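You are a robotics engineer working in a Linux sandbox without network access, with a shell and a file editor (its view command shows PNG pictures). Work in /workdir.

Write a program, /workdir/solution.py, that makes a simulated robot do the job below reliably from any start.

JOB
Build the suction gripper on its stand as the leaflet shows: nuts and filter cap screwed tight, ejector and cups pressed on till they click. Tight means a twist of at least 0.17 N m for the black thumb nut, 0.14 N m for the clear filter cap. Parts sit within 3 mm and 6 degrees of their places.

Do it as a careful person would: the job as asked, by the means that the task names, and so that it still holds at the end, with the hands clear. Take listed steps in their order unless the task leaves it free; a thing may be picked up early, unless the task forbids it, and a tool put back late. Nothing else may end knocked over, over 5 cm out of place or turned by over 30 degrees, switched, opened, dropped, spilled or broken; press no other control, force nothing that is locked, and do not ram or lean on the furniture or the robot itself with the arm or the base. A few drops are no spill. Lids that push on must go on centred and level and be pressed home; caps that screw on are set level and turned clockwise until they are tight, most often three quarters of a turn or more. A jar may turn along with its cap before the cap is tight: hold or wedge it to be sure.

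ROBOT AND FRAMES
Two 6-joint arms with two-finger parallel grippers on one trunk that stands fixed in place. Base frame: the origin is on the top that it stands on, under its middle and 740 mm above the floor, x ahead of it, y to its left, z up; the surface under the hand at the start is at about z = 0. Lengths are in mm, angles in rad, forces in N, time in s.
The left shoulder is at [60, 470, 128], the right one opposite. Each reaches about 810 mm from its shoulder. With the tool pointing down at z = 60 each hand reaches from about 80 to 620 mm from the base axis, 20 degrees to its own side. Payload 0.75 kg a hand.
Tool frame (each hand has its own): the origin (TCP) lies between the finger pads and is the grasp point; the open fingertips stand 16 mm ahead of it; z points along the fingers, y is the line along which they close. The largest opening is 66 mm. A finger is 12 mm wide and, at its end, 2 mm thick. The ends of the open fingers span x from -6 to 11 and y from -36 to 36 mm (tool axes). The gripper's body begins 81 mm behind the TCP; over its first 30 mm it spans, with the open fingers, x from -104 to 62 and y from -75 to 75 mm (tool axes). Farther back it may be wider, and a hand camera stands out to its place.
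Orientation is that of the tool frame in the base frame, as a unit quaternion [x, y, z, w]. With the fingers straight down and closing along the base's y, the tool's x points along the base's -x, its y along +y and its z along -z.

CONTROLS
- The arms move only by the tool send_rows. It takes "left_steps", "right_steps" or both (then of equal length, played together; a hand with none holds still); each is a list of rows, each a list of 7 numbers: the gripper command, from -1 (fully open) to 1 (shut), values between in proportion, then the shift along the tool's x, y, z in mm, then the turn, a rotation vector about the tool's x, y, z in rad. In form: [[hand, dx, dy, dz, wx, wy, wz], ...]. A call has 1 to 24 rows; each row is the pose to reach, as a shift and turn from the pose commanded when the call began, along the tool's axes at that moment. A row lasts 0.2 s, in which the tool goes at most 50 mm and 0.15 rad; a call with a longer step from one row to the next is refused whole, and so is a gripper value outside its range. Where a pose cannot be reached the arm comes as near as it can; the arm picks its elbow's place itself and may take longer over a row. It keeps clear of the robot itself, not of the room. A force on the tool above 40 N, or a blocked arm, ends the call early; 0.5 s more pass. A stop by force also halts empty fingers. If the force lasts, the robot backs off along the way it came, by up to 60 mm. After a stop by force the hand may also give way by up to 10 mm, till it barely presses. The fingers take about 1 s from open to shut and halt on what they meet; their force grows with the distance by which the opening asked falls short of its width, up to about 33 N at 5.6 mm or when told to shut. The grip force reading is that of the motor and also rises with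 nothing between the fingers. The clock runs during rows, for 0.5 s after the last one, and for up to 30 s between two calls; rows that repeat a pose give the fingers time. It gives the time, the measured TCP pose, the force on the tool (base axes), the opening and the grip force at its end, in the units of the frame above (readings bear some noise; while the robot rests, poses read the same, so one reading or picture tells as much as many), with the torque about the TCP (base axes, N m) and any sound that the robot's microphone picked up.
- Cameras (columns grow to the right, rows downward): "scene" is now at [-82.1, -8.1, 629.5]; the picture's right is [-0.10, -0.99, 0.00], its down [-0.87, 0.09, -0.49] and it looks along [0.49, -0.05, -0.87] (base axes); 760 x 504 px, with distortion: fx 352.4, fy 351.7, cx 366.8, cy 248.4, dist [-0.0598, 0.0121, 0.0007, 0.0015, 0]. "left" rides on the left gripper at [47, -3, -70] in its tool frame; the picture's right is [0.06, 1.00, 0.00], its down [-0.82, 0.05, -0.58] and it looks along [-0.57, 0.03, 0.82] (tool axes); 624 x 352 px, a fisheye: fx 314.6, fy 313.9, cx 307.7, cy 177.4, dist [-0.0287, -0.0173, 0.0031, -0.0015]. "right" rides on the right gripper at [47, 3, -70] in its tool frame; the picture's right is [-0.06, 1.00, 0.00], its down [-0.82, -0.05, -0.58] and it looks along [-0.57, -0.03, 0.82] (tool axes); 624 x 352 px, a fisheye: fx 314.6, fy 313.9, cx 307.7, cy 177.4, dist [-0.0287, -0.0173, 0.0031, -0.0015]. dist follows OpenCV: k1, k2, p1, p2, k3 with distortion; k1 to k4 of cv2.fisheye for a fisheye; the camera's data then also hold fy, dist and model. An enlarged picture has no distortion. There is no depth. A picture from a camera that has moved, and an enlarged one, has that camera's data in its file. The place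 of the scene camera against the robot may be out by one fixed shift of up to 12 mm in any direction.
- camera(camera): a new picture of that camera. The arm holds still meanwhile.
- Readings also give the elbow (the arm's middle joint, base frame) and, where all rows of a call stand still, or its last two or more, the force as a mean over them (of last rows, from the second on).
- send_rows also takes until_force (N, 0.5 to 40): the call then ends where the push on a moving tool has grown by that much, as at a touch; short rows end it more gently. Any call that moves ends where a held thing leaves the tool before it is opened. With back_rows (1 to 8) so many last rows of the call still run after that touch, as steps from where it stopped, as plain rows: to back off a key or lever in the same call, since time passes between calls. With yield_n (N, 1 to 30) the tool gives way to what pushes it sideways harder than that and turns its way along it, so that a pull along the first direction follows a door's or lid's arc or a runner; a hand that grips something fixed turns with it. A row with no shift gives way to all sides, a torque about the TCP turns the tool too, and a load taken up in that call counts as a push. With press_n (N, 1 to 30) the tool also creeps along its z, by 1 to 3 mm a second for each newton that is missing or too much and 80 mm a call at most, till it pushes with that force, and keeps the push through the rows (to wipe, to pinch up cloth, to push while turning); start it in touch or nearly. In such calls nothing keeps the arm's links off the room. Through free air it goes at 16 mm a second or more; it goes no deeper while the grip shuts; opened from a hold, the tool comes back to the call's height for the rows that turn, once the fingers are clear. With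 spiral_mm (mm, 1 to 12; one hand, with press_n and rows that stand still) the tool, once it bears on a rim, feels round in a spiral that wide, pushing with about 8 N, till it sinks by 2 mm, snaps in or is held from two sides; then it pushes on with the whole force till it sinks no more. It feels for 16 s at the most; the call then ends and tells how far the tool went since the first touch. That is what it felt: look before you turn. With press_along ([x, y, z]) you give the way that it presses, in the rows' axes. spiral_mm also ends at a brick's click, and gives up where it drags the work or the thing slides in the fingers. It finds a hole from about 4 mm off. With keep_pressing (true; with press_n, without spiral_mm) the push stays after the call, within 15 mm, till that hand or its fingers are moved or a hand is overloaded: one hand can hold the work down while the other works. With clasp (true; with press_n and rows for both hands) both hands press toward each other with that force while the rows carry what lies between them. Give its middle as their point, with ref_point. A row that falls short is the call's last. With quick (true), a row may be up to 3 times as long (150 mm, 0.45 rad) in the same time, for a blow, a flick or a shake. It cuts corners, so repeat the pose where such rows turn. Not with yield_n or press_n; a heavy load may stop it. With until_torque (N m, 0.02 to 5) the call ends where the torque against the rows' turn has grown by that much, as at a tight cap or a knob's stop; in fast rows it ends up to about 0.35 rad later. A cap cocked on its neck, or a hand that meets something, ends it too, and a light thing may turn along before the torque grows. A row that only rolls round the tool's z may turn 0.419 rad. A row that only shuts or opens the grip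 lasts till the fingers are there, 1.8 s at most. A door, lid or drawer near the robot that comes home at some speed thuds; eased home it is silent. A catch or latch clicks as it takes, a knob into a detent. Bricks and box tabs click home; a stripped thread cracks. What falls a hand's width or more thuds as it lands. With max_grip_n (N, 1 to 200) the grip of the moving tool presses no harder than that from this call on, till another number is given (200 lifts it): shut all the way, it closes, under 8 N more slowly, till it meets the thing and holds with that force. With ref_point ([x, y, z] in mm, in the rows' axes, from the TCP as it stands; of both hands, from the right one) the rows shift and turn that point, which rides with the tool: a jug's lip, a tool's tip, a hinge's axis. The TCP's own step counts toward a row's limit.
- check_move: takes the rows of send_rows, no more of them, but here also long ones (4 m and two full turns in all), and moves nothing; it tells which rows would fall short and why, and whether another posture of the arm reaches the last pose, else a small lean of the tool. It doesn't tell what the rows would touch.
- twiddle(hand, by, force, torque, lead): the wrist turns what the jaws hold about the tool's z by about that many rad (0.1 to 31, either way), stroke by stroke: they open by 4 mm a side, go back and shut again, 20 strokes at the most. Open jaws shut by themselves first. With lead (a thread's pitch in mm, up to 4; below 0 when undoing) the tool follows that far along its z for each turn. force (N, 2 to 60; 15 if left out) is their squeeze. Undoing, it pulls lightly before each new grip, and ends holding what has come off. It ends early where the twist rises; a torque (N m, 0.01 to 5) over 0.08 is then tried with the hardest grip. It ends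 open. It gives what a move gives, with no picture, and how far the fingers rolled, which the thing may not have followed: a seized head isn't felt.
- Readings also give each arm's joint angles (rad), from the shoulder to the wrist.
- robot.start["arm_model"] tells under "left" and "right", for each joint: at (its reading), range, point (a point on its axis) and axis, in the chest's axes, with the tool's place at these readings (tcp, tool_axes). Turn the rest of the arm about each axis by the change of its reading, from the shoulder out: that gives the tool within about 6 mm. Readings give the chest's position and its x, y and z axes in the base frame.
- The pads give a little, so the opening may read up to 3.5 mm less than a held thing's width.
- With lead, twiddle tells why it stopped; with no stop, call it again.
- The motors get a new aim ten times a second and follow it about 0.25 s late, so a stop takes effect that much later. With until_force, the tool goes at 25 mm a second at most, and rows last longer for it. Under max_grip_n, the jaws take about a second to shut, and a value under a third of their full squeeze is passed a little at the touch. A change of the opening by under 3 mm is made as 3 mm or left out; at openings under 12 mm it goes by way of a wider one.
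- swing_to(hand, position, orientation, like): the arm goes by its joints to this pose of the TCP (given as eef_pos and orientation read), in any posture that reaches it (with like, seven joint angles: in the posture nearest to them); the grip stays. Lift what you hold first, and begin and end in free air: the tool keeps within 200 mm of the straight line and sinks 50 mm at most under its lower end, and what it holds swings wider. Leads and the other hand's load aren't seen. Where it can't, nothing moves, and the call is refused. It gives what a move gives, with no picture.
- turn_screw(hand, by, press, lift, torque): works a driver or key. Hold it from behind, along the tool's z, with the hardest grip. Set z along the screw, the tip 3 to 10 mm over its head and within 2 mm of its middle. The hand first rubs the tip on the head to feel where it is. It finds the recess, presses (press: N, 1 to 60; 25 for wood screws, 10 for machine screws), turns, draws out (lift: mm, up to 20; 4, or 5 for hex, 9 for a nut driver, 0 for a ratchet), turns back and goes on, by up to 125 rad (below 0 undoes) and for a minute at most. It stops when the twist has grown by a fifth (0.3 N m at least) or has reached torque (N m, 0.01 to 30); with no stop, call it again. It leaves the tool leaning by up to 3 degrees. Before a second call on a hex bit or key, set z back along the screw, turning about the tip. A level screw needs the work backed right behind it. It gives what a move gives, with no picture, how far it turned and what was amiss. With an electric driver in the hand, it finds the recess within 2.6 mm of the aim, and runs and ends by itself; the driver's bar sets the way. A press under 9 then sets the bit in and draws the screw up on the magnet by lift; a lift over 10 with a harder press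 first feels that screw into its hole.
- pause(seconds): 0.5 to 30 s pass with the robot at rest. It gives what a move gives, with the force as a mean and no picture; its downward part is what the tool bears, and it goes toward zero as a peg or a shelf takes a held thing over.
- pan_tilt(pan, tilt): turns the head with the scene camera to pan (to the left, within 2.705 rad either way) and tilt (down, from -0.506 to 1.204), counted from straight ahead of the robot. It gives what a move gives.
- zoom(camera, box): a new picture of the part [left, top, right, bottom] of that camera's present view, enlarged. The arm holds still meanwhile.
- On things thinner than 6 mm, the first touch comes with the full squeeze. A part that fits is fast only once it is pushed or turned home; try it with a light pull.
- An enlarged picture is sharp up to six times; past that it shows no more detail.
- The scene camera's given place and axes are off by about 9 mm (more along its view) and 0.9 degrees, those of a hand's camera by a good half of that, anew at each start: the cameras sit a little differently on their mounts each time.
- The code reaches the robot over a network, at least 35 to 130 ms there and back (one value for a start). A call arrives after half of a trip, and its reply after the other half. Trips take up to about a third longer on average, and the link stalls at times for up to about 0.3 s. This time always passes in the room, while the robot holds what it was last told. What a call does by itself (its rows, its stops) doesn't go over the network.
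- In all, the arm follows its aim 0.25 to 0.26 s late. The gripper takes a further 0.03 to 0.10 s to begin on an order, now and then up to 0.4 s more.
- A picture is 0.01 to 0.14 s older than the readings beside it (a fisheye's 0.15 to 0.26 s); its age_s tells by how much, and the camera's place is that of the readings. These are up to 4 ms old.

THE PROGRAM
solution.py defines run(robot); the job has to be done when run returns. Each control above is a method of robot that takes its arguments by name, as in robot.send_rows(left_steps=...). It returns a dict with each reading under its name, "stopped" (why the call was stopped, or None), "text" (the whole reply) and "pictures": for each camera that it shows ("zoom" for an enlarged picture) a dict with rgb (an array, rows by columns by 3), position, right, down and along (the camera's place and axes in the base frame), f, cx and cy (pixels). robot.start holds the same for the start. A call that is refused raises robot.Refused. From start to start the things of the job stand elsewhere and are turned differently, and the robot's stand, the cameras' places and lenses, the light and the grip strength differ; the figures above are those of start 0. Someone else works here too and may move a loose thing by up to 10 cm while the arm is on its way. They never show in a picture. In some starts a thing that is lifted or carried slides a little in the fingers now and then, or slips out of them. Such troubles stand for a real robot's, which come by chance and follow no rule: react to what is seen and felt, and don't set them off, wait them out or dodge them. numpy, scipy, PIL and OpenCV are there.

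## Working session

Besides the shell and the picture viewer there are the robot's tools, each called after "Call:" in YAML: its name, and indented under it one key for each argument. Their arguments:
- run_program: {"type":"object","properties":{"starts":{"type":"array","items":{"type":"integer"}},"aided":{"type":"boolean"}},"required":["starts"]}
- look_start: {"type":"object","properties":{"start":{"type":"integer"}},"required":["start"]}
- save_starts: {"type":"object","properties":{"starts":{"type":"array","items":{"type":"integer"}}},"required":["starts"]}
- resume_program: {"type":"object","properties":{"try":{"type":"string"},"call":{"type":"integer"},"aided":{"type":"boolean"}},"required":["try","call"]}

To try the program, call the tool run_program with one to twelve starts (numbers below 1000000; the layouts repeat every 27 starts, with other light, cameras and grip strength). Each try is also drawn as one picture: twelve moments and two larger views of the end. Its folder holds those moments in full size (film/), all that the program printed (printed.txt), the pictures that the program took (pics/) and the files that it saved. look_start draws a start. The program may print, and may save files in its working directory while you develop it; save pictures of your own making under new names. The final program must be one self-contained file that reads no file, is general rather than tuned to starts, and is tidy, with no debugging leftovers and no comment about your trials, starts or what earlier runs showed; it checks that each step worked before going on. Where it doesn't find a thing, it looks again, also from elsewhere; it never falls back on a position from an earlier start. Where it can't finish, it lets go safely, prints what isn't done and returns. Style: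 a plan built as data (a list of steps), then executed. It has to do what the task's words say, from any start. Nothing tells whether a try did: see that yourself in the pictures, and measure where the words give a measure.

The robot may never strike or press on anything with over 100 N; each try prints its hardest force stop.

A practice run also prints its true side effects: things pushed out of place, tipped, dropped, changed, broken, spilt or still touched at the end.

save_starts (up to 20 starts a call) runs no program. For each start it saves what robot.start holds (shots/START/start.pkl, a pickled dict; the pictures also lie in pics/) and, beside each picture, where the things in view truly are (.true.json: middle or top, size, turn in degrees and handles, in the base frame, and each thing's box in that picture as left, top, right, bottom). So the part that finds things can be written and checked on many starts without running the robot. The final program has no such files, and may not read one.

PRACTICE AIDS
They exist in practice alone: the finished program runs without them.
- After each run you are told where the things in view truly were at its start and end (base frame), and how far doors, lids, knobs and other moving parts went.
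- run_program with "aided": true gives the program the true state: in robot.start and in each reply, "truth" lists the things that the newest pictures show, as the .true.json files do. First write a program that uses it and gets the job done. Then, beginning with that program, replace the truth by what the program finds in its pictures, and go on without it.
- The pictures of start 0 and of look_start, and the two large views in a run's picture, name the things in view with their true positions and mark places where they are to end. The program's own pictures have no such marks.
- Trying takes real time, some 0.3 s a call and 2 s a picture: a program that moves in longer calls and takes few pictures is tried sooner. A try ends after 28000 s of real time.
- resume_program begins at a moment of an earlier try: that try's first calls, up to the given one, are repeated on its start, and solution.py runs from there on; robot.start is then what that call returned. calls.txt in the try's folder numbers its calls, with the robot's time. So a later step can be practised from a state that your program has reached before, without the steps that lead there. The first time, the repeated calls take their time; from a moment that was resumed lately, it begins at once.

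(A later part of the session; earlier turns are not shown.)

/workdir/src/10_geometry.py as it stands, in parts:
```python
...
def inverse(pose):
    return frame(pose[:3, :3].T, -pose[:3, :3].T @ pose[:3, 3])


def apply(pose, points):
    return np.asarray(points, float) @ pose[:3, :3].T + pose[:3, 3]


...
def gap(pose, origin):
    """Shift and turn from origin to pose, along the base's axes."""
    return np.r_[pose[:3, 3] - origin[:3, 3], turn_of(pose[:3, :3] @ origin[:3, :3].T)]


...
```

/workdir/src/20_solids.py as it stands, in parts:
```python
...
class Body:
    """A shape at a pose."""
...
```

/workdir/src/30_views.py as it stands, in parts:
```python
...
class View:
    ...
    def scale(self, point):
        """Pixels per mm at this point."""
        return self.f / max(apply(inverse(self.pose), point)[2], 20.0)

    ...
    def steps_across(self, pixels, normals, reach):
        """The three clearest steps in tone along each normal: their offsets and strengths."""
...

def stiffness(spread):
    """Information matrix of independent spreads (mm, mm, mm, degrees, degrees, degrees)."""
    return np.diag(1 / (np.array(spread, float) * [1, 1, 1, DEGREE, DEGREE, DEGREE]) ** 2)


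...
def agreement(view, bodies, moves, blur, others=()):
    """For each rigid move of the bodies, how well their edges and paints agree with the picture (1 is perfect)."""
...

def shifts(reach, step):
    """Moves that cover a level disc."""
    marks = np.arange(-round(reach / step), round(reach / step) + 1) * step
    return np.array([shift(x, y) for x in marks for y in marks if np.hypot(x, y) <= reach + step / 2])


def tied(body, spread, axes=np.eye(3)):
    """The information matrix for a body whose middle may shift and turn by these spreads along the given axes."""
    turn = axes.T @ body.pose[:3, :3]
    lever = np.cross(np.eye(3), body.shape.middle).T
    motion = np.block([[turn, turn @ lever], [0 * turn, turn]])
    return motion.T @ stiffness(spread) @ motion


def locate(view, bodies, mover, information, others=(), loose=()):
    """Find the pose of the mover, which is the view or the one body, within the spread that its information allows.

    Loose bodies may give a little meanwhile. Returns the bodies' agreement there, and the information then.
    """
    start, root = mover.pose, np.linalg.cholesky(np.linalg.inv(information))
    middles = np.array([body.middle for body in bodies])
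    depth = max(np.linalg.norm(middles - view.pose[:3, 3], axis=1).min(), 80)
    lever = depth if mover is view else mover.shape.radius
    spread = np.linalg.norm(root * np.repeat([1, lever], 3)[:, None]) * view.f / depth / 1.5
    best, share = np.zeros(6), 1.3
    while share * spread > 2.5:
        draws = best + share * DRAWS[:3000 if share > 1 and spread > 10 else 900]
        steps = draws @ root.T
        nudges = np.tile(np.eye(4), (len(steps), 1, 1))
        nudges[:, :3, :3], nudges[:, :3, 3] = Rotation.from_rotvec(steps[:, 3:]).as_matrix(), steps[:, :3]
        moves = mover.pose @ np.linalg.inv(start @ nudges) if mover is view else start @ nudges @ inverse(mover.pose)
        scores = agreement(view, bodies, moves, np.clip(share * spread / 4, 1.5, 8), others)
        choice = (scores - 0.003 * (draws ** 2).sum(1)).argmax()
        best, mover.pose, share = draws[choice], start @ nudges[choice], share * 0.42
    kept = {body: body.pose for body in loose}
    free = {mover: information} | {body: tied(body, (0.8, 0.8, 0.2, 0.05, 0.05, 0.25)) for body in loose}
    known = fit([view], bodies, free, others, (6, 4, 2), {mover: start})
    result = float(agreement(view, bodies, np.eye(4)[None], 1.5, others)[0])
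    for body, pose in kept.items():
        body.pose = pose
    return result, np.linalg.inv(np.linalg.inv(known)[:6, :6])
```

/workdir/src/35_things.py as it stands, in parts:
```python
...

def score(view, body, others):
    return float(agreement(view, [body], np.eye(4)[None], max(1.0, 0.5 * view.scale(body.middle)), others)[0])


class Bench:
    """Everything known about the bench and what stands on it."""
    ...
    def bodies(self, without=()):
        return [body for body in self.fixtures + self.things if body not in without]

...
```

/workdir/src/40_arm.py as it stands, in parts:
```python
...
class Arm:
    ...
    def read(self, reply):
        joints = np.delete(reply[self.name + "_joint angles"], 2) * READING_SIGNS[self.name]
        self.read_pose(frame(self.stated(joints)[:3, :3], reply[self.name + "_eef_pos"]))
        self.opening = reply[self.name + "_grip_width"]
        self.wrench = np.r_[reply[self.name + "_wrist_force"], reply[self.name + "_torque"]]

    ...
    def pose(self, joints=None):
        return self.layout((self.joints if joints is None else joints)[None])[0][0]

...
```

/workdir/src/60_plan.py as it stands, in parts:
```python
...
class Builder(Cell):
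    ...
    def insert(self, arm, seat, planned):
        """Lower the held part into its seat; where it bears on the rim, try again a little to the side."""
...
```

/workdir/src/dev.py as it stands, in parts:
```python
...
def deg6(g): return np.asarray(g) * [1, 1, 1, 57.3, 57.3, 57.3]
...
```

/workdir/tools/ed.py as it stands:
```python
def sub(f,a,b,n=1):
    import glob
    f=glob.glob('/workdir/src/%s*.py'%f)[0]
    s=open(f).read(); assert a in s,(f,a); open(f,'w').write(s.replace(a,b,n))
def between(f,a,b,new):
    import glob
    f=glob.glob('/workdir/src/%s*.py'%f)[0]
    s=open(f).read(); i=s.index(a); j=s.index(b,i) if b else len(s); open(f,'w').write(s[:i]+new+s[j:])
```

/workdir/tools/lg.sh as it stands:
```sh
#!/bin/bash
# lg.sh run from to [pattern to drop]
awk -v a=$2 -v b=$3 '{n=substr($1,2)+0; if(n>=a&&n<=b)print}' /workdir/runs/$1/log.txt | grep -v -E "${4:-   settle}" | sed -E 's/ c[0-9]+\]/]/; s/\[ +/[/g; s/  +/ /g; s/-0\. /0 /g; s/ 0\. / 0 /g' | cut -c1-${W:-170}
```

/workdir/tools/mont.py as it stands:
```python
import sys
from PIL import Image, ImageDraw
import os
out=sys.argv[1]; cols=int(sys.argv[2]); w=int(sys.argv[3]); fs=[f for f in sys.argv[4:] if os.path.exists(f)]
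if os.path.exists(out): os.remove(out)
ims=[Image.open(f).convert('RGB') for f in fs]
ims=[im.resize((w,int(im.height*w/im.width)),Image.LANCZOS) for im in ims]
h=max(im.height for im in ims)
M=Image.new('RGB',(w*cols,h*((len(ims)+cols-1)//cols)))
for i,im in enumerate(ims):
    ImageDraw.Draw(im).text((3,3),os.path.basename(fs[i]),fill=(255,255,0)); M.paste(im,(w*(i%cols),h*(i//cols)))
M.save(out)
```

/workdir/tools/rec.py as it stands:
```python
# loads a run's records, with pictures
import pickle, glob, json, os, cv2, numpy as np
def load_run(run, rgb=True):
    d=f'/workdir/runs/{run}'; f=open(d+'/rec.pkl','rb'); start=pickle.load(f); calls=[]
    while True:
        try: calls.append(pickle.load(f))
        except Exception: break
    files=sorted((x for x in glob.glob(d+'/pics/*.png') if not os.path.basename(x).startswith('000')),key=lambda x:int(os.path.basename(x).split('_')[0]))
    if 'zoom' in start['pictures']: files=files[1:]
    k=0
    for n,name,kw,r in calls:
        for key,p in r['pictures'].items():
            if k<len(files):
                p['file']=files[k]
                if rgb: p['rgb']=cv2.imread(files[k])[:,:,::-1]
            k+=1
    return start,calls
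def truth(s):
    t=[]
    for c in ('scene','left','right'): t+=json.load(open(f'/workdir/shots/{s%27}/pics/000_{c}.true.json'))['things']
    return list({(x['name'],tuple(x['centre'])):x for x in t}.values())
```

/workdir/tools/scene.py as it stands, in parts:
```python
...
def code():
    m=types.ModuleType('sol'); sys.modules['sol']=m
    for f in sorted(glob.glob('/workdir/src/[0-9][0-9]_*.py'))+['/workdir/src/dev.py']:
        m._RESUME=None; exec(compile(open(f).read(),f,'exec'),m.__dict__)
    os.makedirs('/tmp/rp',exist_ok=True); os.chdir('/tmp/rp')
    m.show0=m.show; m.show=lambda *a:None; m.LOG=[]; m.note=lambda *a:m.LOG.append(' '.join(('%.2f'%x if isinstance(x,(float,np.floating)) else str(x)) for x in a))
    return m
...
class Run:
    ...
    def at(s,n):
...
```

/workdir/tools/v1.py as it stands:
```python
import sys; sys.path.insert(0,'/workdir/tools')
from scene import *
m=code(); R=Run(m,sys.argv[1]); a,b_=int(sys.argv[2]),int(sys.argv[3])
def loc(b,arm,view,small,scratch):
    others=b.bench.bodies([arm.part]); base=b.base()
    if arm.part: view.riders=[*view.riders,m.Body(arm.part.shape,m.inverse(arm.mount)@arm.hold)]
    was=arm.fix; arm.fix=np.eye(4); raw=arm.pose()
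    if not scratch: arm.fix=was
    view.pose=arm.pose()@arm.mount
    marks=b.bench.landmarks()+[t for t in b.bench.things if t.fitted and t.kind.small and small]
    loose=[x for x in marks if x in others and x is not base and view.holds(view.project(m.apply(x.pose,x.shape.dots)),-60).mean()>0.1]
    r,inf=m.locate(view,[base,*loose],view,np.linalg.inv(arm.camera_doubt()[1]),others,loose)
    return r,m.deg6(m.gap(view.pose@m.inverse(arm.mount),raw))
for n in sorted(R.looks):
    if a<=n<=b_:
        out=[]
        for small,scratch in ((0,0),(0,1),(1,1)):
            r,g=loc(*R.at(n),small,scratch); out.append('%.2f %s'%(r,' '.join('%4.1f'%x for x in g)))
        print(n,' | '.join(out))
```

```bash
cd /workdir; tools/lg.sh 020_start3 190 260 "settle|move |TEXT|refind"; echo; tools/lg.sh 020_start5 245 337 "settle|move |TEXT|refind|localise|measure"
```

```text
[190 316s] measure keeper [0.84, 0.84] [0 -0.3 0.2 1.9 0 0 ] [0 -0.3 0.2 1.9 -0.1 0 ] 51.50
[190 316s] line up [0.1 0.6 39.1 1.4 0 -0.3]
[194 323s] measure keeper [0.83, 0.83] [0. 0 0.5 3.6 0.1 0 ] [0. 0 0.5 3.6 0.2 0 ] 51.50
[194 323s] line up [0. 2. 41. 2.1 0.2 -0.3]
[197 328s] measure keeper [0.8, 0.8] [0. 0 0.5 3.5 0.2 0 ] [0. 0 0.5 3.5 0.3 0 ] 51.50
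[197 328s] line up [-0.1 0.9 43. 0.1 0.2 0 ]
[198 333s] push 3.10 [1.1, -0.3, 5.5]
[199 336s] push 0.00 [1.1, -1.6, 6.0]
[199 336s] sunk [1.8 -8.1 39.8 -2.3 -0.7 0.2] [1.1, -1.6, 6.0]
[200 336s] localise 0.90 ['manifo', 'stand', 'wide t', 'long t'] [-1.3 -1.6 0.7 0.1 0.1 0.2]
[200 336s] measure keeper [0.76, 0.77] [0. 0 0.5 3.5 0.2 0 ] [0. 0 0.5 3.5 0.3 0 ] 51.50
[200 336s] seen [0.5 -9.1 40.1 -2.1 -0.5 0.3]
[202 338s] measure keeper [0.79, 0.79] [0 -0.2 0.4 3.4 0.1 0 ] [0 -0.2 0.4 3.5 0.2 0 ] 51.50
[202 338s] line up [-1.5 -5.8 41.9 -0.8 0 0.2]
[205 343s] measure keeper [0.84, 0.84] [0. 0 0.5 3.5 0.2 0 ] [0. 0 0.6 3.5 0.3 0 ] 51.50
[205 343s] line up [-0.4 0.9 42.4 0.3 0.3 0 ]
[206 348s] push 10.19 [-0.1, -0.1, 2.7]
[207 351s] push 0.11 [0.9, -0.4, 6.4]
[207 351s] sunk [1.6 -4.4 31.9 -2.3 -0.7 0.3] [0.9, -0.4, 6.4]
[208 351s] localise 0.89 ['manifo', 'stand', 'wide t', 'long t'] [1.3 1.4 -1. -0.1 0 -0.2]
[208 351s] measure keeper [0.84, 0.85] [0.1 -0.1 0.4 5.4 0.4 0 ] [0. 0.1 0.7 5.6 0.5 0.1] 51.50
[208 351s] seen [3. -2.4 30.6 -0.2 -0.4 -0.1]
[210 353s] measure keeper [0.41, 0.8] [0.2 1.2 0.4 0.1 -0.3 -0.2] [-0.1 0 0.5 5.6 0.5 0 ] SLIPPED 51.50
[210 353s] line up [-0.9 1.7 38.2 1.6 0.5 -0.2]
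[214 361s] measure keeper [0.82, 0.82] [0. 0.1 0.2 -0.6 0.1 0 ] [0. 0.1 0.2 -0.6 0.1 0 ] 51.50
[214 361s] line up [0. 0.8 42.3 -0.3 0.3 -0.2]
[215 365s] push 11.16 [-1.0, 1.6, 4.7]
[216 368s] push 0.20 [-1.2, 2.6, 5.8]
[216 368s] sunk [2.3 -5.8 30.8 -2.8 -0.6 0.1] [-1.2, 2.6, 5.8]
[217 368s] localise 0.89 ['manifo', 'stand', 'wide t', 'long t'] [-0.2 0 0.1 0 0 0. ]
[217 368s] measure keeper [0.83, 0.83] [0. 0.3 0.3 2.1 0.1 0.1] [0. 0.2 0.3 2.1 0.2 0.1] 51.50
[217 368s] seen [2.1 -5. 30.8 -0.1 -0.4 0.2]
[219 371s] measure keeper [0.77, 0.77] [0 0.2 0.2 2.1 0.1 0.1] [0 0.2 0.2 2.1 0.2 0.1] 51.50
[219 371s] line up [1.4 -1.2 37.9 1.5 0.2 -0.1]
[223 378s] measure keeper [0.75, 0.75] [0. 0.3 0.3 1.8 0.2 0.1] [0. 0.3 0.3 1.8 0.2 0.1] 51.50
[223 378s] line up [0.5 0.8 41.9 -0.2 0.2 -0.2]
[224 382s] push 10.67 [1.4, 1.4, 5.2]
[225 385s] push 0.10 [0.2, 3.0, 5.7]
[225 385s] sunk [1.3 -5.8 31. -2.7 -0.7 0.2] [0.2, 3.0, 5.7]
[226 385s] localise 0.88 ['manifo', 'stand', 'wide t', 'long t'] [-0.2 -0.5 0.1 0 0.1 0 ]
[226 385s] measure keeper [0.77, 0.77] [0. 0.5 0.4 4.2 0.2 0.2] [0. 0.5 0.4 4.3 0.3 0.2] 51.50
[226 385s] seen [1.1 -5.6 31.2 -0.1 -0.5 0.2]
[227 388s] TROUBLE the keeper doesn't go into its seat
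[230 394s] localise 0.00 ['manifo', 'stand', 'wide t', 'long t'] [0. 0 0. 0 0. 0.]
[230 394s] measure keeper [0.81, 0.82] [0.2 0.3 0.3 3.5 -2.5 0.1] [0.2 0.3 0.3 3.6 -2.5 0.1] 51.50
[245 407s] survey [('leaflet', 0.8, [519.0, 101.0, 133.0]), ('wide tray', 1.01, [209.0, -310.0, 9.0]), ('long tray', 0.93, [329.0, -310.0, 7.0]), ('keeper', 0.97, [227.0,
[245 407s] plan left 0.80 [227. 307. 18.] final w 52 tilts [0, 0]
[247 412s] localise 0.95 ['keeper'] [0.7 -0.4 1.2 0.2 -0.2 0 ]
[250 416s] at grip [-1.5 0.2 0.2 -0.1 0.1 0.1]
[252 418s] shut 51.50 31.70 [-1.7 0.4 -0.8 0.1 0.3 0.1]
[255 420s] measure keeper [0.74, 0.74] [-0.2 -0.2 -0.1 -0.1 -0.2 0.2] [-0.2 -0.2 -0.1 -0.1 -0.3 0.2] 51.50
[256 422s] STOPPED send_rows stopped in row 6 (left hand): the held thing left the tool; the commanded pose is now the measured one
[256 422s] TROUBLE the keeper slipped out of the fingers

[245 416s] line up [0.6 0.2 44.3 0 0.1 0 ]
[246 420s] push 13.09 [2.2, -0.9, 5.9]
[247 423s] push -0.01 [0.1, -0.2, 3.0]
[247 423s] sunk [1.3 -5.6 31.1 -1.9 -0.7 -0.3] [0.1, -0.2, 3.0]
[248 423s] seen [1.9 -4.1 32. -0.2 -0.8 -0.2]
[250 426s] line up [0.3 -0.1 40.3 1. -0.3 -0.2]
[253 431s] line up [0.7 0.7 41.3 0 0.1 -0.2]
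[254 435s] push 9.08 [1.4, -0.7, 5.2]
[255 439s] push -0.00 [1.0, -0.3, 6.3]
[255 439s] sunk [2. -5.7 32.2 -1.7 -0.6 -0.3] [1.0, -0.3, 6.3]
[256 439s] seen [1.8 -4.7 32.2 -0.2 -0.7 -0.1]
[258 441s] line up [0.2 -3.6 41.5 0.9 -0.2 -0.1]
[262 449s] line up [0.2 2. 42.8 0 0.2 0.1]
[266 456s] line up [0.4 0.5 43.4 0 -0.2 0 ]
[267 461s] push 11.13 [1.1, -0.6, 4.8]
[268 464s] push 0.09 [0.2, 1.5, 5.5]
[268 464s] sunk [1.6 -4.9 32.1 -2.1 -1. -0.1] [0.2, 1.5, 5.5]
[269 464s] seen [2. -4.1 31.9 -0.2 -1. 0 ]
[271 466s] line up [-1.8 -0.3 38.4 1.2 -0.4 0 ]
[274 472s] line up [0.3 1.4 41.6 -0.3 0 0.3]
[278 479s] line up [1. -1. 43.8 -0.4 -0.1 -0.2]
[282 491s] push 3.14 [1.9, -1.0, 6.2]
[283 495s] push 0.00 [1.0, -2.7, 5.6]
[283 495s] sunk [3.3 -6.6 40.3 -2.1 -1. -0.1] [1.0, -2.7, 5.6]
[284 495s] seen [3.7 -5.9 40.7 0 -0.6 0.1]
[286 497s] line up [2.2 -1.6 41.3 1.3 0.1 0 ]
[289 502s] line up [0.7 0.5 41.9 0.9 0.1 -0.1]
[290 506s] push 1.21 [1.0, -1.1, 6.5]
[290 506s] sunk [1.6 -5.9 40.7 -1. -0.8 -0.1] [1.0, -1.1, 6.5]
[291 506s] seen [1.7 -5.5 40.9 0 -0.9 0 ]
[292 508s] TROUBLE the keeper doesn't go into its seat
[311 530s] survey [('wide tray', 0.98, [259.0, -310.0, 9.0]), ('long tray', 0.89, [386.0, -297.0, 7.0]), ('keeper', 0.92, [402.0, 215.0, 16.0]), ('leaflet', 0.59, [579.0,
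[311 530s] plan left 0.60 [402. 215. 16.] final w 52 tilts [0, 0]
[317 542s] at grip [-1.6 -0.5 1.3 0 0 0.1]
[319 544s] shut 51.50 33.20 [-2.5 0.5 -0.5 0.4 0.3 0.6]
[327 557s] line up [4.9 1. 66.3 0.2 -0.6 0 ]
[330 562s] line up [0. 0.1 50.1 -0.3 0.1 -0.1]
[332 564s] line up [0.4 0.4 44. 0 0.1 0.1]
[333 569s] push 43.41 [1.5, 0.6, 10.3]
[333 569s] sunk [-0.4 -1.2 0.6 -0.3 0.2 0.1] [1.5, 0.6, 10.3]
[334 569s] seen [-0.2 0.1 0.4 -0.2 -0.2 0.1]
[337 573s] seated [-0.4 -0.7 0.4 0 -0.1 0.1]
[337 573s] STEP 8 put Seat(part='nut', place=(-104.0, 0.0, 31), depth=15, enough=12)
[337 573s] plan left 0.50 [170. -77. 8.] final w 23.40 tilts [3, 0]
```

```bash
cd /workdir; tools/lg.sh 020_start0 52 100 "settle|TEXT|push"; python3 tools/v1.py 020_start0 58 100 | cut -d'|' -f1,2
```

```text
[53 80s] measure manifold [0.9, 0.9] [-0.1 -0.1 -5.8 0.2 0 0.1] [-0.1 -0.1 -5.8 0.2 0 0.1] 55.70
[53 80s] line up [-1.2 3.6 24.9 0.9 0.7 0.3]
[56 85s] measure manifold [0.92, 0.92] [0. -0.1 -5.6 0.8 0 0.1] [0. -0.1 -5.6 0.8 0 0.2] 55.70
[56 85s] line up [0.6 0.6 18.5 0.6 0 0 ]
[57 85s] measure manifold [0.92, 0.92] [0. -0.1 -5.6 0.8 0 0.1] [0. -0.1 -5.6 0.8 0.1 0.2] 55.70
[57 85s] line up [0.6 0.5 18.9 0.6 0 0 ]
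[59 90s] sunk [1.8 -5.1 16.2 -1. -0.7 -0.3] [1.0, -1.5, 4.3]
[60 90s] localise 0.90 ['stand', 'wide t', 'long t'] [1.3 0.4 -1. -0.4 0.2 -0.6]
[60 90s] measure manifold [0.91, 0.91] [0.1 0 -5.6 1.9 0 0.2] [0.1 0 -5.6 1.9 0.1 0.2] 55.70
[60 90s] seen [3.9 -4. 15.7 -0.2 -0.6 -0.8]
[62 93s] measure manifold [0.89, 0.89] [0. 0.1 -5.7 1.6 0 0.2] [0 0.1 -5.7 1.7 0.1 0.2] 55.70
[62 93s] line up [2.1 0.7 16.1 0.4 -0.2 -0.7]
[65 98s] measure manifold [0.91, 0.92] [0. 0 -5.5 1.7 0.1 0.2] [0. 0 -5.5 1.8 0.2 0.2] 55.70
[65 98s] line up [0.9 0.6 17.9 0.1 -0.1 -0.2]
[68 104s] measure manifold [0.92, 0.92] [0. 0 -5.4 1.8 0.1 0.3] [0 0.1 -5.4 1.8 0.2 0.3] 55.70
[68 104s] line up [0.6 0.8 19.2 0.2 -0.1 0.3]
[70 109s] sunk [1. -6.5 15.3 -1.4 -0.6 0.2] [0.5, -1.5, 3.8]
[71 109s] localise 0.92 ['stand', 'wide t', 'long t'] [-0.1 0 0.1 0 -0.1 0 ]
[71 109s] measure manifold [0.61, 0.91] [-0.1 -0.1 -5.1 1.9 0.3 -0.2] [0. 0.2 -5.4 3.1 0.2 0.3] SLIPPED 55.70
[71 109s] seen [1.7 -5.9 15.5 -0.2 -0.5 0.2]
[73 111s] measure manifold [0.89, 0.89] [0 0 -0.1 -0.1 0 0 ] [0 0 -0.1 -0.1 0 0 ] 55.70
[73 111s] line up [0.1 -4.1 19.9 0.7 -0.1 0.3]
[77 118s] measure manifold [0.91, 0.91] [0 -0.1 0.1 -0.3 0 0. ] [0 -0.1 0.1 -0.3 0 0. ] 55.70
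[77 118s] line up [-0.3 1.5 15.6 0.3 0.1 -0.1]
[81 126s] measure manifold [0.91, 0.91] [0 -0.1 0.1 -0.1 0.1 0 ] [0 -0.1 0.1 -0.1 0.1 0 ] 55.70
[81 126s] line up [1.6 0.8 19.1 0.2 -0.2 -0.1]
[86 138s] sunk [1.4 -4.8 15.5 -1.6 -0.7 -0.3] [1.4, -1.6, 3.6]
[87 138s] localise 0.92 ['stand', 'wide t', 'long t'] [0.1 0.1 0.5 0.2 0 0 ]
[87 138s] measure manifold [0.9, 0.9] [0 0.3 0.2 1.3 0 0.1] [0 0.3 0.2 1.3 0 0.1] 55.70
[87 138s] seen [2.3 -4.1 16.1 -0.1 -0.8 -0.2]
[89 140s] measure manifold [0.89, 0.89] [0 0.3 0.1 1.1 0 0 ] [0 0.3 0.1 1.2 0 0 ] 55.70
[89 140s] line up [-1.2 -0.5 16.6 0.6 -0.4 -0.1]
[93 148s] measure manifold [0.9, 0.9] [0 0.3 0.3 1.3 0.1 0.1] [0 0.3 0.3 1.3 0.2 0.1] 55.70
[93 148s] line up [2.4 2.4 17.7 0.5 0.2 0.2]
[97 155s] measure manifold [0.9, 0.91] [-0.1 0.4 0.5 1.6 0.2 0.2] [-0.1 0.4 0.5 1.7 0.3 0.2] 55.70
[97 155s] line up [0.9 0.2 18.4 0.2 -0.1 0.1]
[99 160s] sunk [2.9 -5.1 16.1 -1.3 -0.7 0 ] [0.7, -2.7, 4.6]
[100 160s] localise 0.93 ['stand', 'wide t', 'long t'] [-0.1 -0.4 -0.6 -0.1 -0.1 0.1]
[100 160s] measure manifold [0.9, 0.9] [0 0.7 0.4 2.8 0.1 0.2] [-0.1 0.7 0.5 2.8 0.2 0.2] 55.70
[100 160s] seen [3.7 -4.9 15.4 -0.2 -0.8 0.1]
60 0.90  2.7  1.6 -1.6  0.1  0.4 -0.6 | 0.90  2.6  1.5 -1.8  0.1  0.4 -0.6 
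62 0.91  2.0  0.9 -1.6  0.2  0.2 -0.2 | 0.86  0.9  0.7 -1.7  0.2  0.1  0.1 
65 0.86  2.2  2.2 -1.9  0.4  0.3 -0.6 | 0.86  2.1  2.1 -2.0  0.4  0.3 -0.6 
68 0.91  2.7  1.6 -1.8  0.1  0.3 -0.7 | 0.91  2.6  1.4 -2.0  0.0  0.3 -0.6 
71 0.92  2.6  1.6 -1.5  0.1  0.4 -0.7 | 0.86  1.5  1.9 -0.9  0.3  0.2 -0.0 
73 0.80  2.6  0.7 -1.7  0.2  0.2 -0.3 | 0.80  2.6  0.5 -1.9  0.2  0.2 -0.1 
77 0.90  3.1 -0.5 -4.7 -0.2  0.2 -0.8 | 0.90  3.0 -0.6 -4.9 -0.2  0.1 -0.8 
81 0.91  2.9  1.6 -2.4  0.0  0.3 -0.6 | 0.90  2.8  1.4 -2.5  0.0  0.2 -0.6 
87 0.92  2.7  1.7 -0.9  0.3  0.3 -0.7 | 0.86  1.6  2.0 -0.7  0.4  0.2 -0.0 
89 0.78  2.3  0.7 -1.6  0.2  0.1 -0.2 | 0.78  2.1  0.5 -1.8  0.2  0.1 -0.2 
93 0.91  2.4  1.5 -2.2  0.4  0.1 -0.7 | 0.91  2.3  1.3 -2.5  0.3  0.1 -0.7 
97 0.91  2.4  2.4 -1.2  0.6  0.3 -0.7 | 0.91  2.2  2.2 -1.5  0.5  0.3 -0.7 
100 0.93  2.6  1.3 -1.5  0.1  0.2 -0.6 | 0.93  2.5  1.1 -1.7  0.1  0.2 -0.6 
```

```bash
cd /workdir; python3 tools/mont.py /tmp/a.png 4 440 $(ls runs/020_start0/dbg/* | awk -F/ '{n=substr($4,1,4)+0; if(n>=56&&n<=90)print}' | head -8)
```

```text
(no output)
```

View /tmp/a.png

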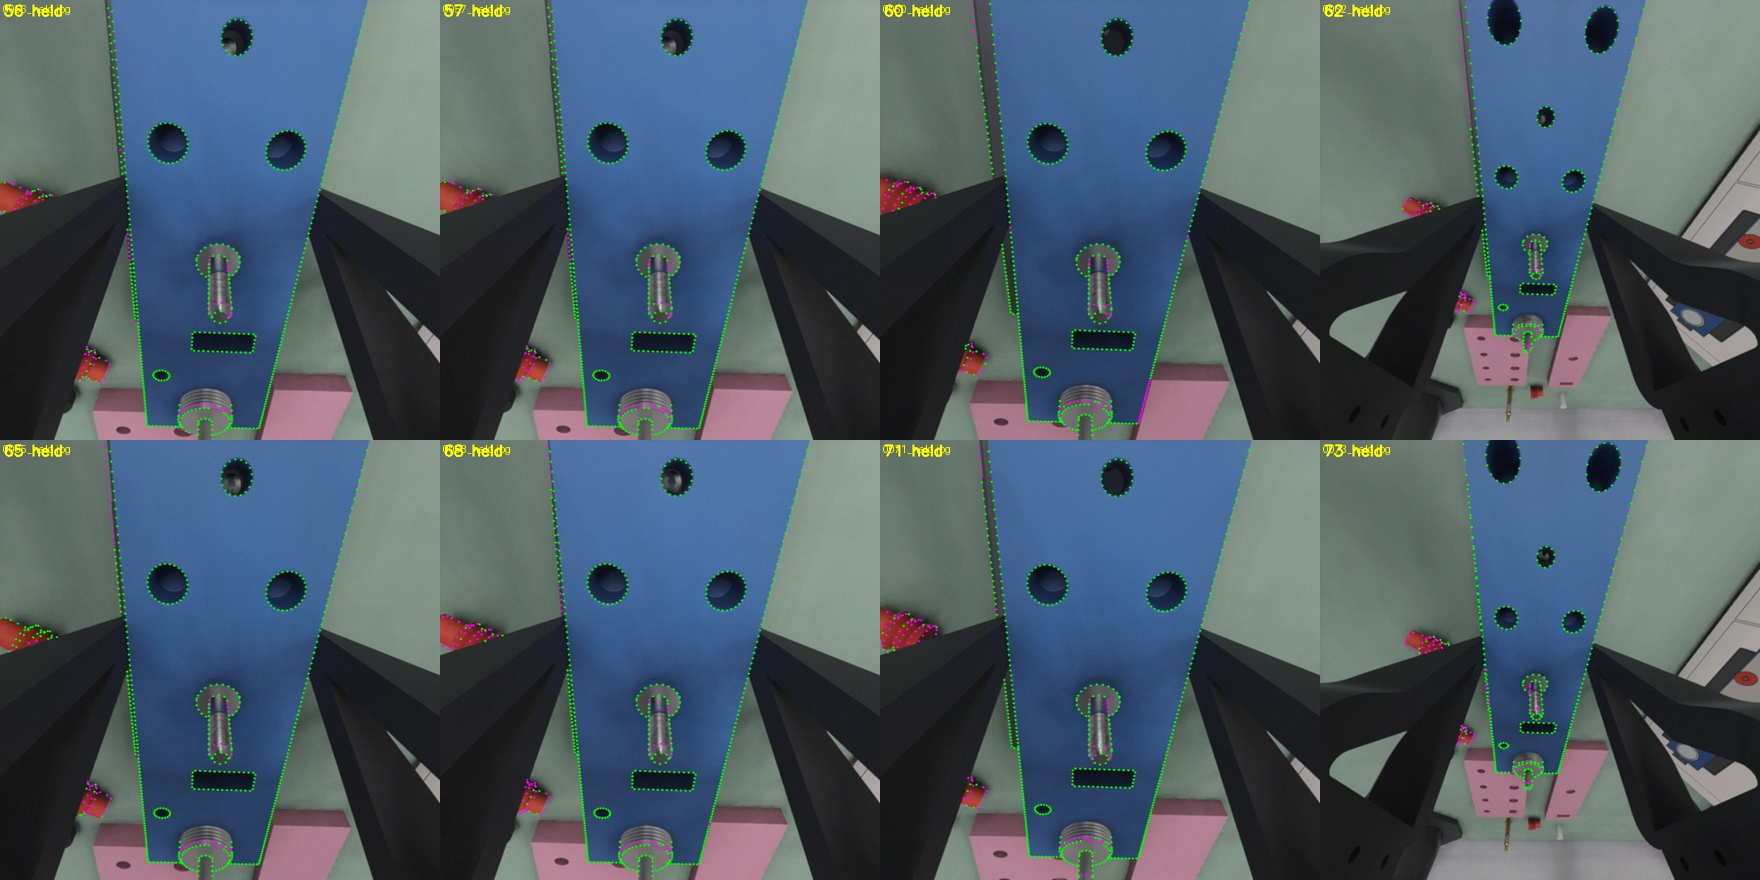

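```bash
cd /workdir; cp -r src /tmp/src_028; python3 - <<'E'
exec(open('/workdir/tools/ed.py').read())
# ---- views: locate no longer restores loose bodies itself; sketches
sub('30','''    kept = {body: body.pose for body in loose}
    free =''','''    kept = {body: body.pose for body in loose}
    free =''')
sub('30','''def stiffness(spread):''','''class Sketch:
    """The edges that one picture shows of a body, pinned to its shape, by which it can be followed."""

    def __init__(self, view, body):
        points, pixels, normals, _ = view.edges(body, step=3.0)
        places, strengths = view.steps_across(pixels, normals, 3) if len(points) else np.zeros((2, 0, 1))
        relative, clear = inverse(view.pose) @ body.pose, strengths[:, 0] > 0.2
        outs, tangents = (np.c_[flat, 0 * points[:, 0]] @ relative[:3, :3] for flat in (normals, normals[:, ::-1] * [1, -1]))
        points = points + outs * places[:, :1] * apply(relative, points)[:, 2:] / view.f
        self.marks = points[clear], tangents[clear], outs[clear], np.zeros(clear.sum(), int)
        self.middle, self.radius = body.shape.middle, body.shape.radius
        self.score = score(view, Body(self, body.pose))

    def edges(self, eye, step):
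        return self.marks

    @staticmethod
    def hides(points, eye):
        return np.zeros(len(points), bool)


def stiffness(spread):''')
sub('35','''def score(view, body, others):
    return float(agreement(view, [body], np.eye(4)[None], max(1.0, 0.5 * view.scale(body.middle)), others)[0])


''','')
sub('30','''def shifts(reach, step):''','''def score(view, body, others=()):
    return float(agreement(view, [body], np.eye(4)[None], np.clip(0.5 * view.scale(body.middle), 1, 1.5), others)[0])


def shifts(reach, step):''')
E
cat > tools/v2.py <<'E'
import sys; sys.path.insert(0,'/workdir/tools')
from scene import *
m=code(); R=Run(m,sys.argv[1]); a,b_=int(sys.argv[2]),int(sys.argv[3])
sk=None
for n in sorted(R.looks):
    if not a<=n<=b_: continue
    b,arm,view=R.at(n)
    if arm.part is None: sk=None; continue
    part,tool=arm.part,arm.pose(); turn=40/part.shape.radius
    if sk is None:
        part.pose=tool@arm.hold
        r,_=m.locate(view,[part],part,m.tied(part,(1.2,0.5,1.2,turn/2,turn,turn/2),tool[:3,:3]),b.bench.bodies())
        hold=m.inverse(tool)@part.pose; sk=m.Sketch(view,part); print(n,'---',part.kind.name,round(r,2),len(sk.marks[0]),round(sk.score,2),arm.opening); continue
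    out=[]
    z=m.score(view,m.Body(sk,tool@hold))
    for spread in ((0.8,0.3,0.8,turn/4,turn,turn/4),(4,0.5,4,turn/2,7*turn,turn/2)):
        t=m.Body(sk,tool@hold)
        r,_=m.locate(view,[t],t,m.tied(t,spread,tool[:3,:3]))
        g=m.gap(m.inverse(tool)@t.pose,hold); g[:3]=m.apply(m.inverse(tool)@t.pose,sk.middle)-m.apply(hold,sk.middle)
        out.append('%.2f %s'%(r/sk.score,' '.join('%4.1f'%x for x in m.deg6(g))))
    print(n,'W' if view.f<300 else 'C','%.2f'%(z/sk.score),' | '.join(out),arm.opening)
E
python3 tools/v2.py 020_start0 30 210 | cut -c1-110; python3 tools/v2.py 028_start5 400 497 | cut -c1-110
```

```text
37 --- manifold 0.92 528 0.47 55.7
39 C 0.36 1.01 -0.3 -0.0  2.5 -0.0  0.0 -0.1 | 1.01 -0.3 -0.0  2.5 -0.0  0.0 -0.1 55.7
41 W 0.51 0.94 -0.3 -0.1  2.5 -0.0  0.1 -0.0 | 0.94 -0.3 -0.1  2.6 -0.0  0.0 -0.1 55.7
43 W 0.14 0.95 -0.7 -0.1  6.0  0.0  0.2 -0.1 | 0.95 -0.8 -0.1  6.1 -0.0  0.2 -0.1 55.7
46 C 0.09 1.00 -0.8 -0.0  6.0 -0.0  0.2 -0.1 | 1.00 -0.8 -0.0  6.0 -0.1  0.2 -0.1 55.7
49 C 0.14 1.00 -0.8 -0.0  6.0 -0.0  0.1 -0.1 | 1.00 -0.8 -0.0  6.0 -0.1  0.1 -0.1 55.7
51 C 0.19 1.00 -0.8 -0.0  6.0 -0.0  0.2 -0.1 | 1.00 -0.8 -0.0  6.0 -0.1  0.2 -0.1 55.7
53 W 0.19 0.94 -0.7 -0.1  6.0 -0.0  0.1 -0.1 | 0.94 -0.7 -0.1  6.1 -0.1  0.1 -0.1 55.7
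56 C 0.17 1.00 -0.9 -0.0  5.9 -0.0  0.7 -0.2 | 1.00 -0.9 -0.0  5.9 -0.0  0.7 -0.2 55.7
57 C 0.15 1.00 -0.9 -0.0  5.9 -0.0  0.7 -0.2 | 1.00 -0.9 -0.0  5.9 -0.0  0.7 -0.2 55.7
60 C 0.10 1.00 -1.0 -0.0  5.9  0.0  1.8 -0.2 | 1.00 -1.0 -0.0  5.9  0.0  1.8 -0.2 55.7
62 W 0.22 0.94 -0.9 -0.1  5.9  0.0  1.5 -0.2 | 0.94 -0.9 -0.1  5.9 -0.0  1.6 -0.2 55.7
65 C 0.11 0.98 -1.0 -0.0  5.7  0.1  1.5 -0.2 | 1.00 -1.0 -0.0  5.8  0.1  1.7 -0.2 55.7
68 C 0.11 0.98 -1.0 -0.0  5.7  0.1  1.5 -0.2 | 1.01 -1.0 -0.0  5.7  0.1  1.7 -0.3 55.7
71 C 0.16 0.51 -0.9 -0.0  4.8  0.1  0.6 -0.2 | 1.00 -1.2 -0.0  5.7  0.1  3.0 -0.3 55.7
73 W 0.16 0.79 -0.9 -0.1  5.5  0.1  1.5  0.1 | 0.94 -1.1 -0.0  5.8  0.0  2.8 -0.3 55.7
77 C 0.19 0.51 -0.7 -0.1  4.1  0.1 -0.4 -0.1 | 1.00 -1.2  0.0  5.6  0.2  2.7 -0.3 55.7
81 C 0.18 0.54 -0.9 -0.0  4.7  0.1  0.6 -0.2 | 1.00 -1.2  0.0  5.6  0.2  2.8 -0.3 55.7
87 C 0.14 0.35 -0.7 -0.1  2.7  0.1 -1.0 -0.1 | 1.00 -1.4 -0.0  5.5  0.2  4.3 -0.3 55.7
89 W 0.19 0.57 -0.9 -0.1  4.5  0.1  0.6 -0.1 | 0.94 -1.3 -0.0  5.6  0.1  4.1 -0.3 55.7
93 C 0.15 0.33 -0.7 -0.0  2.8  0.1 -1.0 -0.2 | 0.99 -1.4  0.0  5.4  0.3  4.3 -0.4 55.7
97 C 0.18 0.37 -0.8 -0.0  2.7  0.0 -0.7 -0.2 | 1.00 -1.4  0.0  5.2  0.3  4.7 -0.4 55.7
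100 C 0.17 0.34 -1.0 -0.1  3.1  0.1  0.2 -0.1 | 0.99 -1.6  0.0  5.2  0.3  5.8 -0.4 55.7
102 W 0.21 0.40 -0.9 -0.1  3.0  0.0 -0.1 -0.2 | 0.93 -1.5 -0.0  5.2  0.2  5.4 -0.4 55.7
104 C 0.16 0.35 -0.9 -0.1  2.8  0.1 -0.0 -0.2 | 0.98 -1.5  0.0  5.1  0.3  5.3 -0.4 55.7
106 C 0.19 0.38 -1.1 -0.1  3.2  0.0  0.7 -0.1 | 0.99 -1.6  0.0  5.1  0.2  6.4 -0.5 55.7
110 W 0.24 0.44 -1.0 -0.1  3.3  0.1  0.2 -0.1 | 0.94 -1.6 -0.0  5.2  0.2  5.9 -0.4 55.7
133 --- manifold 0.92 521 0.48 55.7
135 C 1.01 1.01 -0.0  0.0  0.0 -0.0 -0.0 -0.0 | 1.01 -0.0 -0.0  0.0 -0.0 -0.0 -0.0 55.7
137 W 0.93 0.94  0.0 -0.0  0.1 -0.0  0.0 -0.0 | 0.94  0.0 -0.0  0.1 -0.0  0.0 -0.0 55.7
139 W 0.94 0.95  0.0 -0.0  0.1  0.0  0.0 -0.0 | 0.95  0.0 -0.0  0.1  0.0  0.0 -0.0 55.7
141 C 1.00 1.00 -0.0  0.0  0.0 -0.0 -0.0 -0.0 | 1.00 -0.0  0.0  0.0 -0.0 -0.0 -0.0 55.7
145 C 1.00 1.01  0.0 -0.0  0.0  0.0  0.0 -0.0 | 1.01  0.0 -0.0  0.0  0.0  0.0 -0.0 55.7
148 C 1.00 1.00  0.0 -0.0 -0.0  0.0 -0.0 -0.0 | 1.00  0.0 -0.0 -0.0  0.0 -0.0 -0.0 55.7
151 C 0.99 1.00 -0.0 -0.0  0.0 -0.0  0.1 -0.0 | 1.00 -0.0 -0.0  0.0 -0.0  0.1 -0.0 55.7
153 W 0.93 0.94  0.0 -0.0  0.1 -0.0  0.1 -0.0 | 0.94  0.0 -0.0  0.1 -0.0  0.1 -0.0 55.7
156 C 0.96 0.99 -0.1  0.0 -0.1  0.1  0.4 -0.1 | 0.99 -0.1  0.0 -0.1  0.1  0.4 -0.1 55.7
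159 C 0.67 1.00 -0.4  0.0 -0.1  0.1  1.6 -0.1 | 1.00 -0.4  0.0 -0.2  0.1  1.6 -0.1 55.7
161 W 0.82 0.94 -0.3 -0.0 -0.0  0.0  1.3 -0.1 | 0.95 -0.3 -0.0 -0.0  0.0  1.4 -0.1 55.7
162 C 0.74 1.00 -0.3  0.0 -0.1  0.1  1.4 -0.1 | 1.00 -0.3  0.0 -0.1  0.1  1.4 -0.1 55.7
164 C 0.61 1.01 -0.4  0.0 -0.2  0.1  1.9 -0.1 | 1.01 -0.4  0.0 -0.2  0.1  2.0 -0.1 55.7
166 W 0.77 0.94 -0.3 -0.0 -0.1  0.0  1.7 -0.1 | 0.94 -0.3 -0.0 -0.1  0.1  1.8 -0.1 55.7
170 C 0.65 1.00 -0.4  0.0 -0.3  0.1  1.7 -0.2 | 1.00 -0.4  0.0 -0.3  0.2  1.7 -0.2 55.7
174 C 0.65 1.00 -0.4  0.0 -0.3  0.1  1.9 -0.2 | 1.00 -0.4  0.0 -0.3  0.2  1.9 -0.2 55.7
192 --- plunger 0.56 224 0.35 8.4
194 C 0.89 0.99 -0.1  0.0  0.8  0.5  0.3  0.1 | 1.00 -0.2 -0.0  0.9  0.6  0.4  0.2 8.6
196 W 0.77 0.83 -0.3  0.0  1.1  0.5  0.1  0.1 | 0.83 -0.5 -0.0  1.5  0.6  0.2  0.2 8.6
199 C 0.91 0.99 -0.1 -0.0  0.7  0.5  0.3  0.1 | 1.00 -0.1 -0.0  0.8  0.5  0.3  0.1 8.6
201 C 0.88 0.96 -0.1 -0.0  0.7  0.5  0.2  0.1 | 0.96 -0.1 -0.0  0.8  0.6  0.2  0.2 8.6
204 C 0.92 0.99 -0.1 -0.0  0.7  0.5  0.2  0.1 | 0.99 -0.2 -0.0  0.8  0.6  0.3  0.2 8.6
206 C 0.88 0.97 -0.1 -0.0  0.7  0.5  0.1  0.1 | 0.97 -0.2 -0.0  0.8  0.6  0.2  0.2 8.6
405 --- filter 0.6 147 0.35 12.7
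407 C 0.96 0.96  0.0  0.0 -0.1 -0.1 -0.2  0.0 | 0.96  0.0  0.0 -0.1 -0.2 -0.2  0.0 12.7
409 W 1.19 1.02  0.2 -0.0 -0.2 -0.0 -0.5 -0.0 | 0.99 17.6  1.3  8.9  0.4 -12.2 -1.7 12.7
411 C 0.99 0.99  0.3  0.0 -0.5  0.1 -0.3 -0.0 | 0.84  8.8  0.4 -5.4 -1.0 27.5 -0.2 12.7
413 C 0.96 0.96  0.3 -0.0 -0.5  0.0 -0.3 -0.0 | 0.88  7.5  0.3 -3.9 -1.4 25.2  0.3 12.7
416 C 0.97 0.97  0.2  0.0 -0.5  0.0 -0.4 -0.0 | 0.90  4.2 -0.3 -1.3  1.6 16.1  0.6 12.7
420 C 0.96 0.96  0.2  0.0 -0.5 -0.0 -0.3 -0.0 | 0.88  6.7  0.2 -2.5  0.3 25.5 -0.3 12.7
422 C 0.95 0.95  0.2  0.0 -0.5 -0.1 -0.4 -0.0 | 0.86  6.8  0.1 -2.6  0.7 25.3 -0.2 12.7
424 C 1.01 1.01  0.2  0.0 -0.4 -0.3 -0.3 -0.0 | 0.94  7.0  0.1 -4.6  0.5 20.4  0.8 12.5
426 C 1.00 1.01  0.2  0.0 -0.5 -0.4 -0.5 -0.0 | 0.93  7.0  0.1 -4.7  0.5 20.4  0.4 12.5
428 C 1.02 1.04  0.3 -0.0 -0.7 -0.5 -0.8 -0.0 | 0.96  2.7 -0.6 -0.5  2.3 10.4  0.7 12.5
430 C 0.85 1.00 -0.1 -0.0 -0.8 -0.6 -0.6  0.0 | 0.91  5.3 -0.1 -1.5  0.1 23.7  0.5 12.5
442 --- cup 0.5 271 0.3 16.4
444 C 1.00 1.03 -0.1  0.1  0.2  0.1  0.3 -0.1 | 1.03 -0.1  0.1  0.2  0.1  0.3 -0.1 15.9
447 W 1.06 0.91 -0.0 -0.6  0.1  0.2 -0.5 -0.2 | 0.91 -0.1 -0.6  0.2  0.2 -0.5 -0.3 16.9
451 C 0.84 1.05 -0.1 -1.3  0.0 -0.1 -0.6  0.1 | 1.05 -0.2 -1.4  0.1 -0.2 -0.6  0.1 19.5
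453 C 0.86 1.06 -0.3 -1.4  0.4 -0.2 -0.3  0.2 | 1.05 -0.3 -1.4  0.5 -0.3 -0.4  0.1 19.5
456 C 0.88 1.07 -0.2 -1.4  0.3 -0.1 -0.4  0.1 | 1.06 -0.3 -1.4  0.4 -0.2 -0.4  0.1 19.5
460 C 0.88 1.06 -0.2 -1.2  0.2 -0.1 -0.4  0.0 | 1.05 -0.3 -1.3  0.3 -0.2 -0.4  0.0 19.2
462 C 0.87 1.04 -0.3 -1.3  0.3 -0.1 -0.4  0.1 | 1.04 -0.3 -1.3  0.4 -0.2 -0.4  0.0 19.2
464 C 0.90 1.04 -0.2 -1.3  0.3 -0.1 -0.4  0.0 | 1.03 -0.3 -1.3  0.4 -0.2 -0.4  0.1 19.2
466 C 0.87 1.01 -0.2 -1.2  0.3  0.1 -0.4 -0.1 | 1.01 -0.3 -1.3  0.4  0.0 -0.4 -0.1 19.2
479 --- cup 0.54 97 0.41 16.9
481 C 0.92 0.91 -0.4  0.1  0.6 -0.1 -0.1 -0.1 | 0.91 -0.5  0.1  0.6 -0.2 -0.2 -0.2 16.4
484 W 0.89 0.85 -0.1 -0.0  0.5 -0.1  0.2 -0.1 | 0.86  1.6 -0.7  1.5  1.2  8.8  1.3 16.4
487 C 0.95 1.05  1.6 -1.1 -2.0  0.0  0.3  0.0 | 1.04  1.9 -1.1 -2.5  0.3  0.5  0.3 20.0
490 C 0.93 1.04  1.4 -1.3 -1.4 -0.1  0.6 -0.1 | 1.02  2.0 -1.0 -2.8  0.2  0.1  0.2 20.0
493 C 0.91 1.01  1.4 -1.3 -1.4 -0.1  0.8 -0.1 | 1.02  2.2 -1.0  0.5 -0.7  8.9 -0.5 20.0
495 C 0.92 1.04  1.5 -1.1 -1.9 -0.6  0.2 -0.5 | 1.03  2.2 -0.8 -3.1 -0.9  0.7 -1.0 20.0
497 W 1.05 1.06  1.4 -1.1 -1.6 -0.5  0.6 -0.5 | 0.97  2.8 -0.4 -5.3 -0.8 -0.8 -0.8 20.0
```

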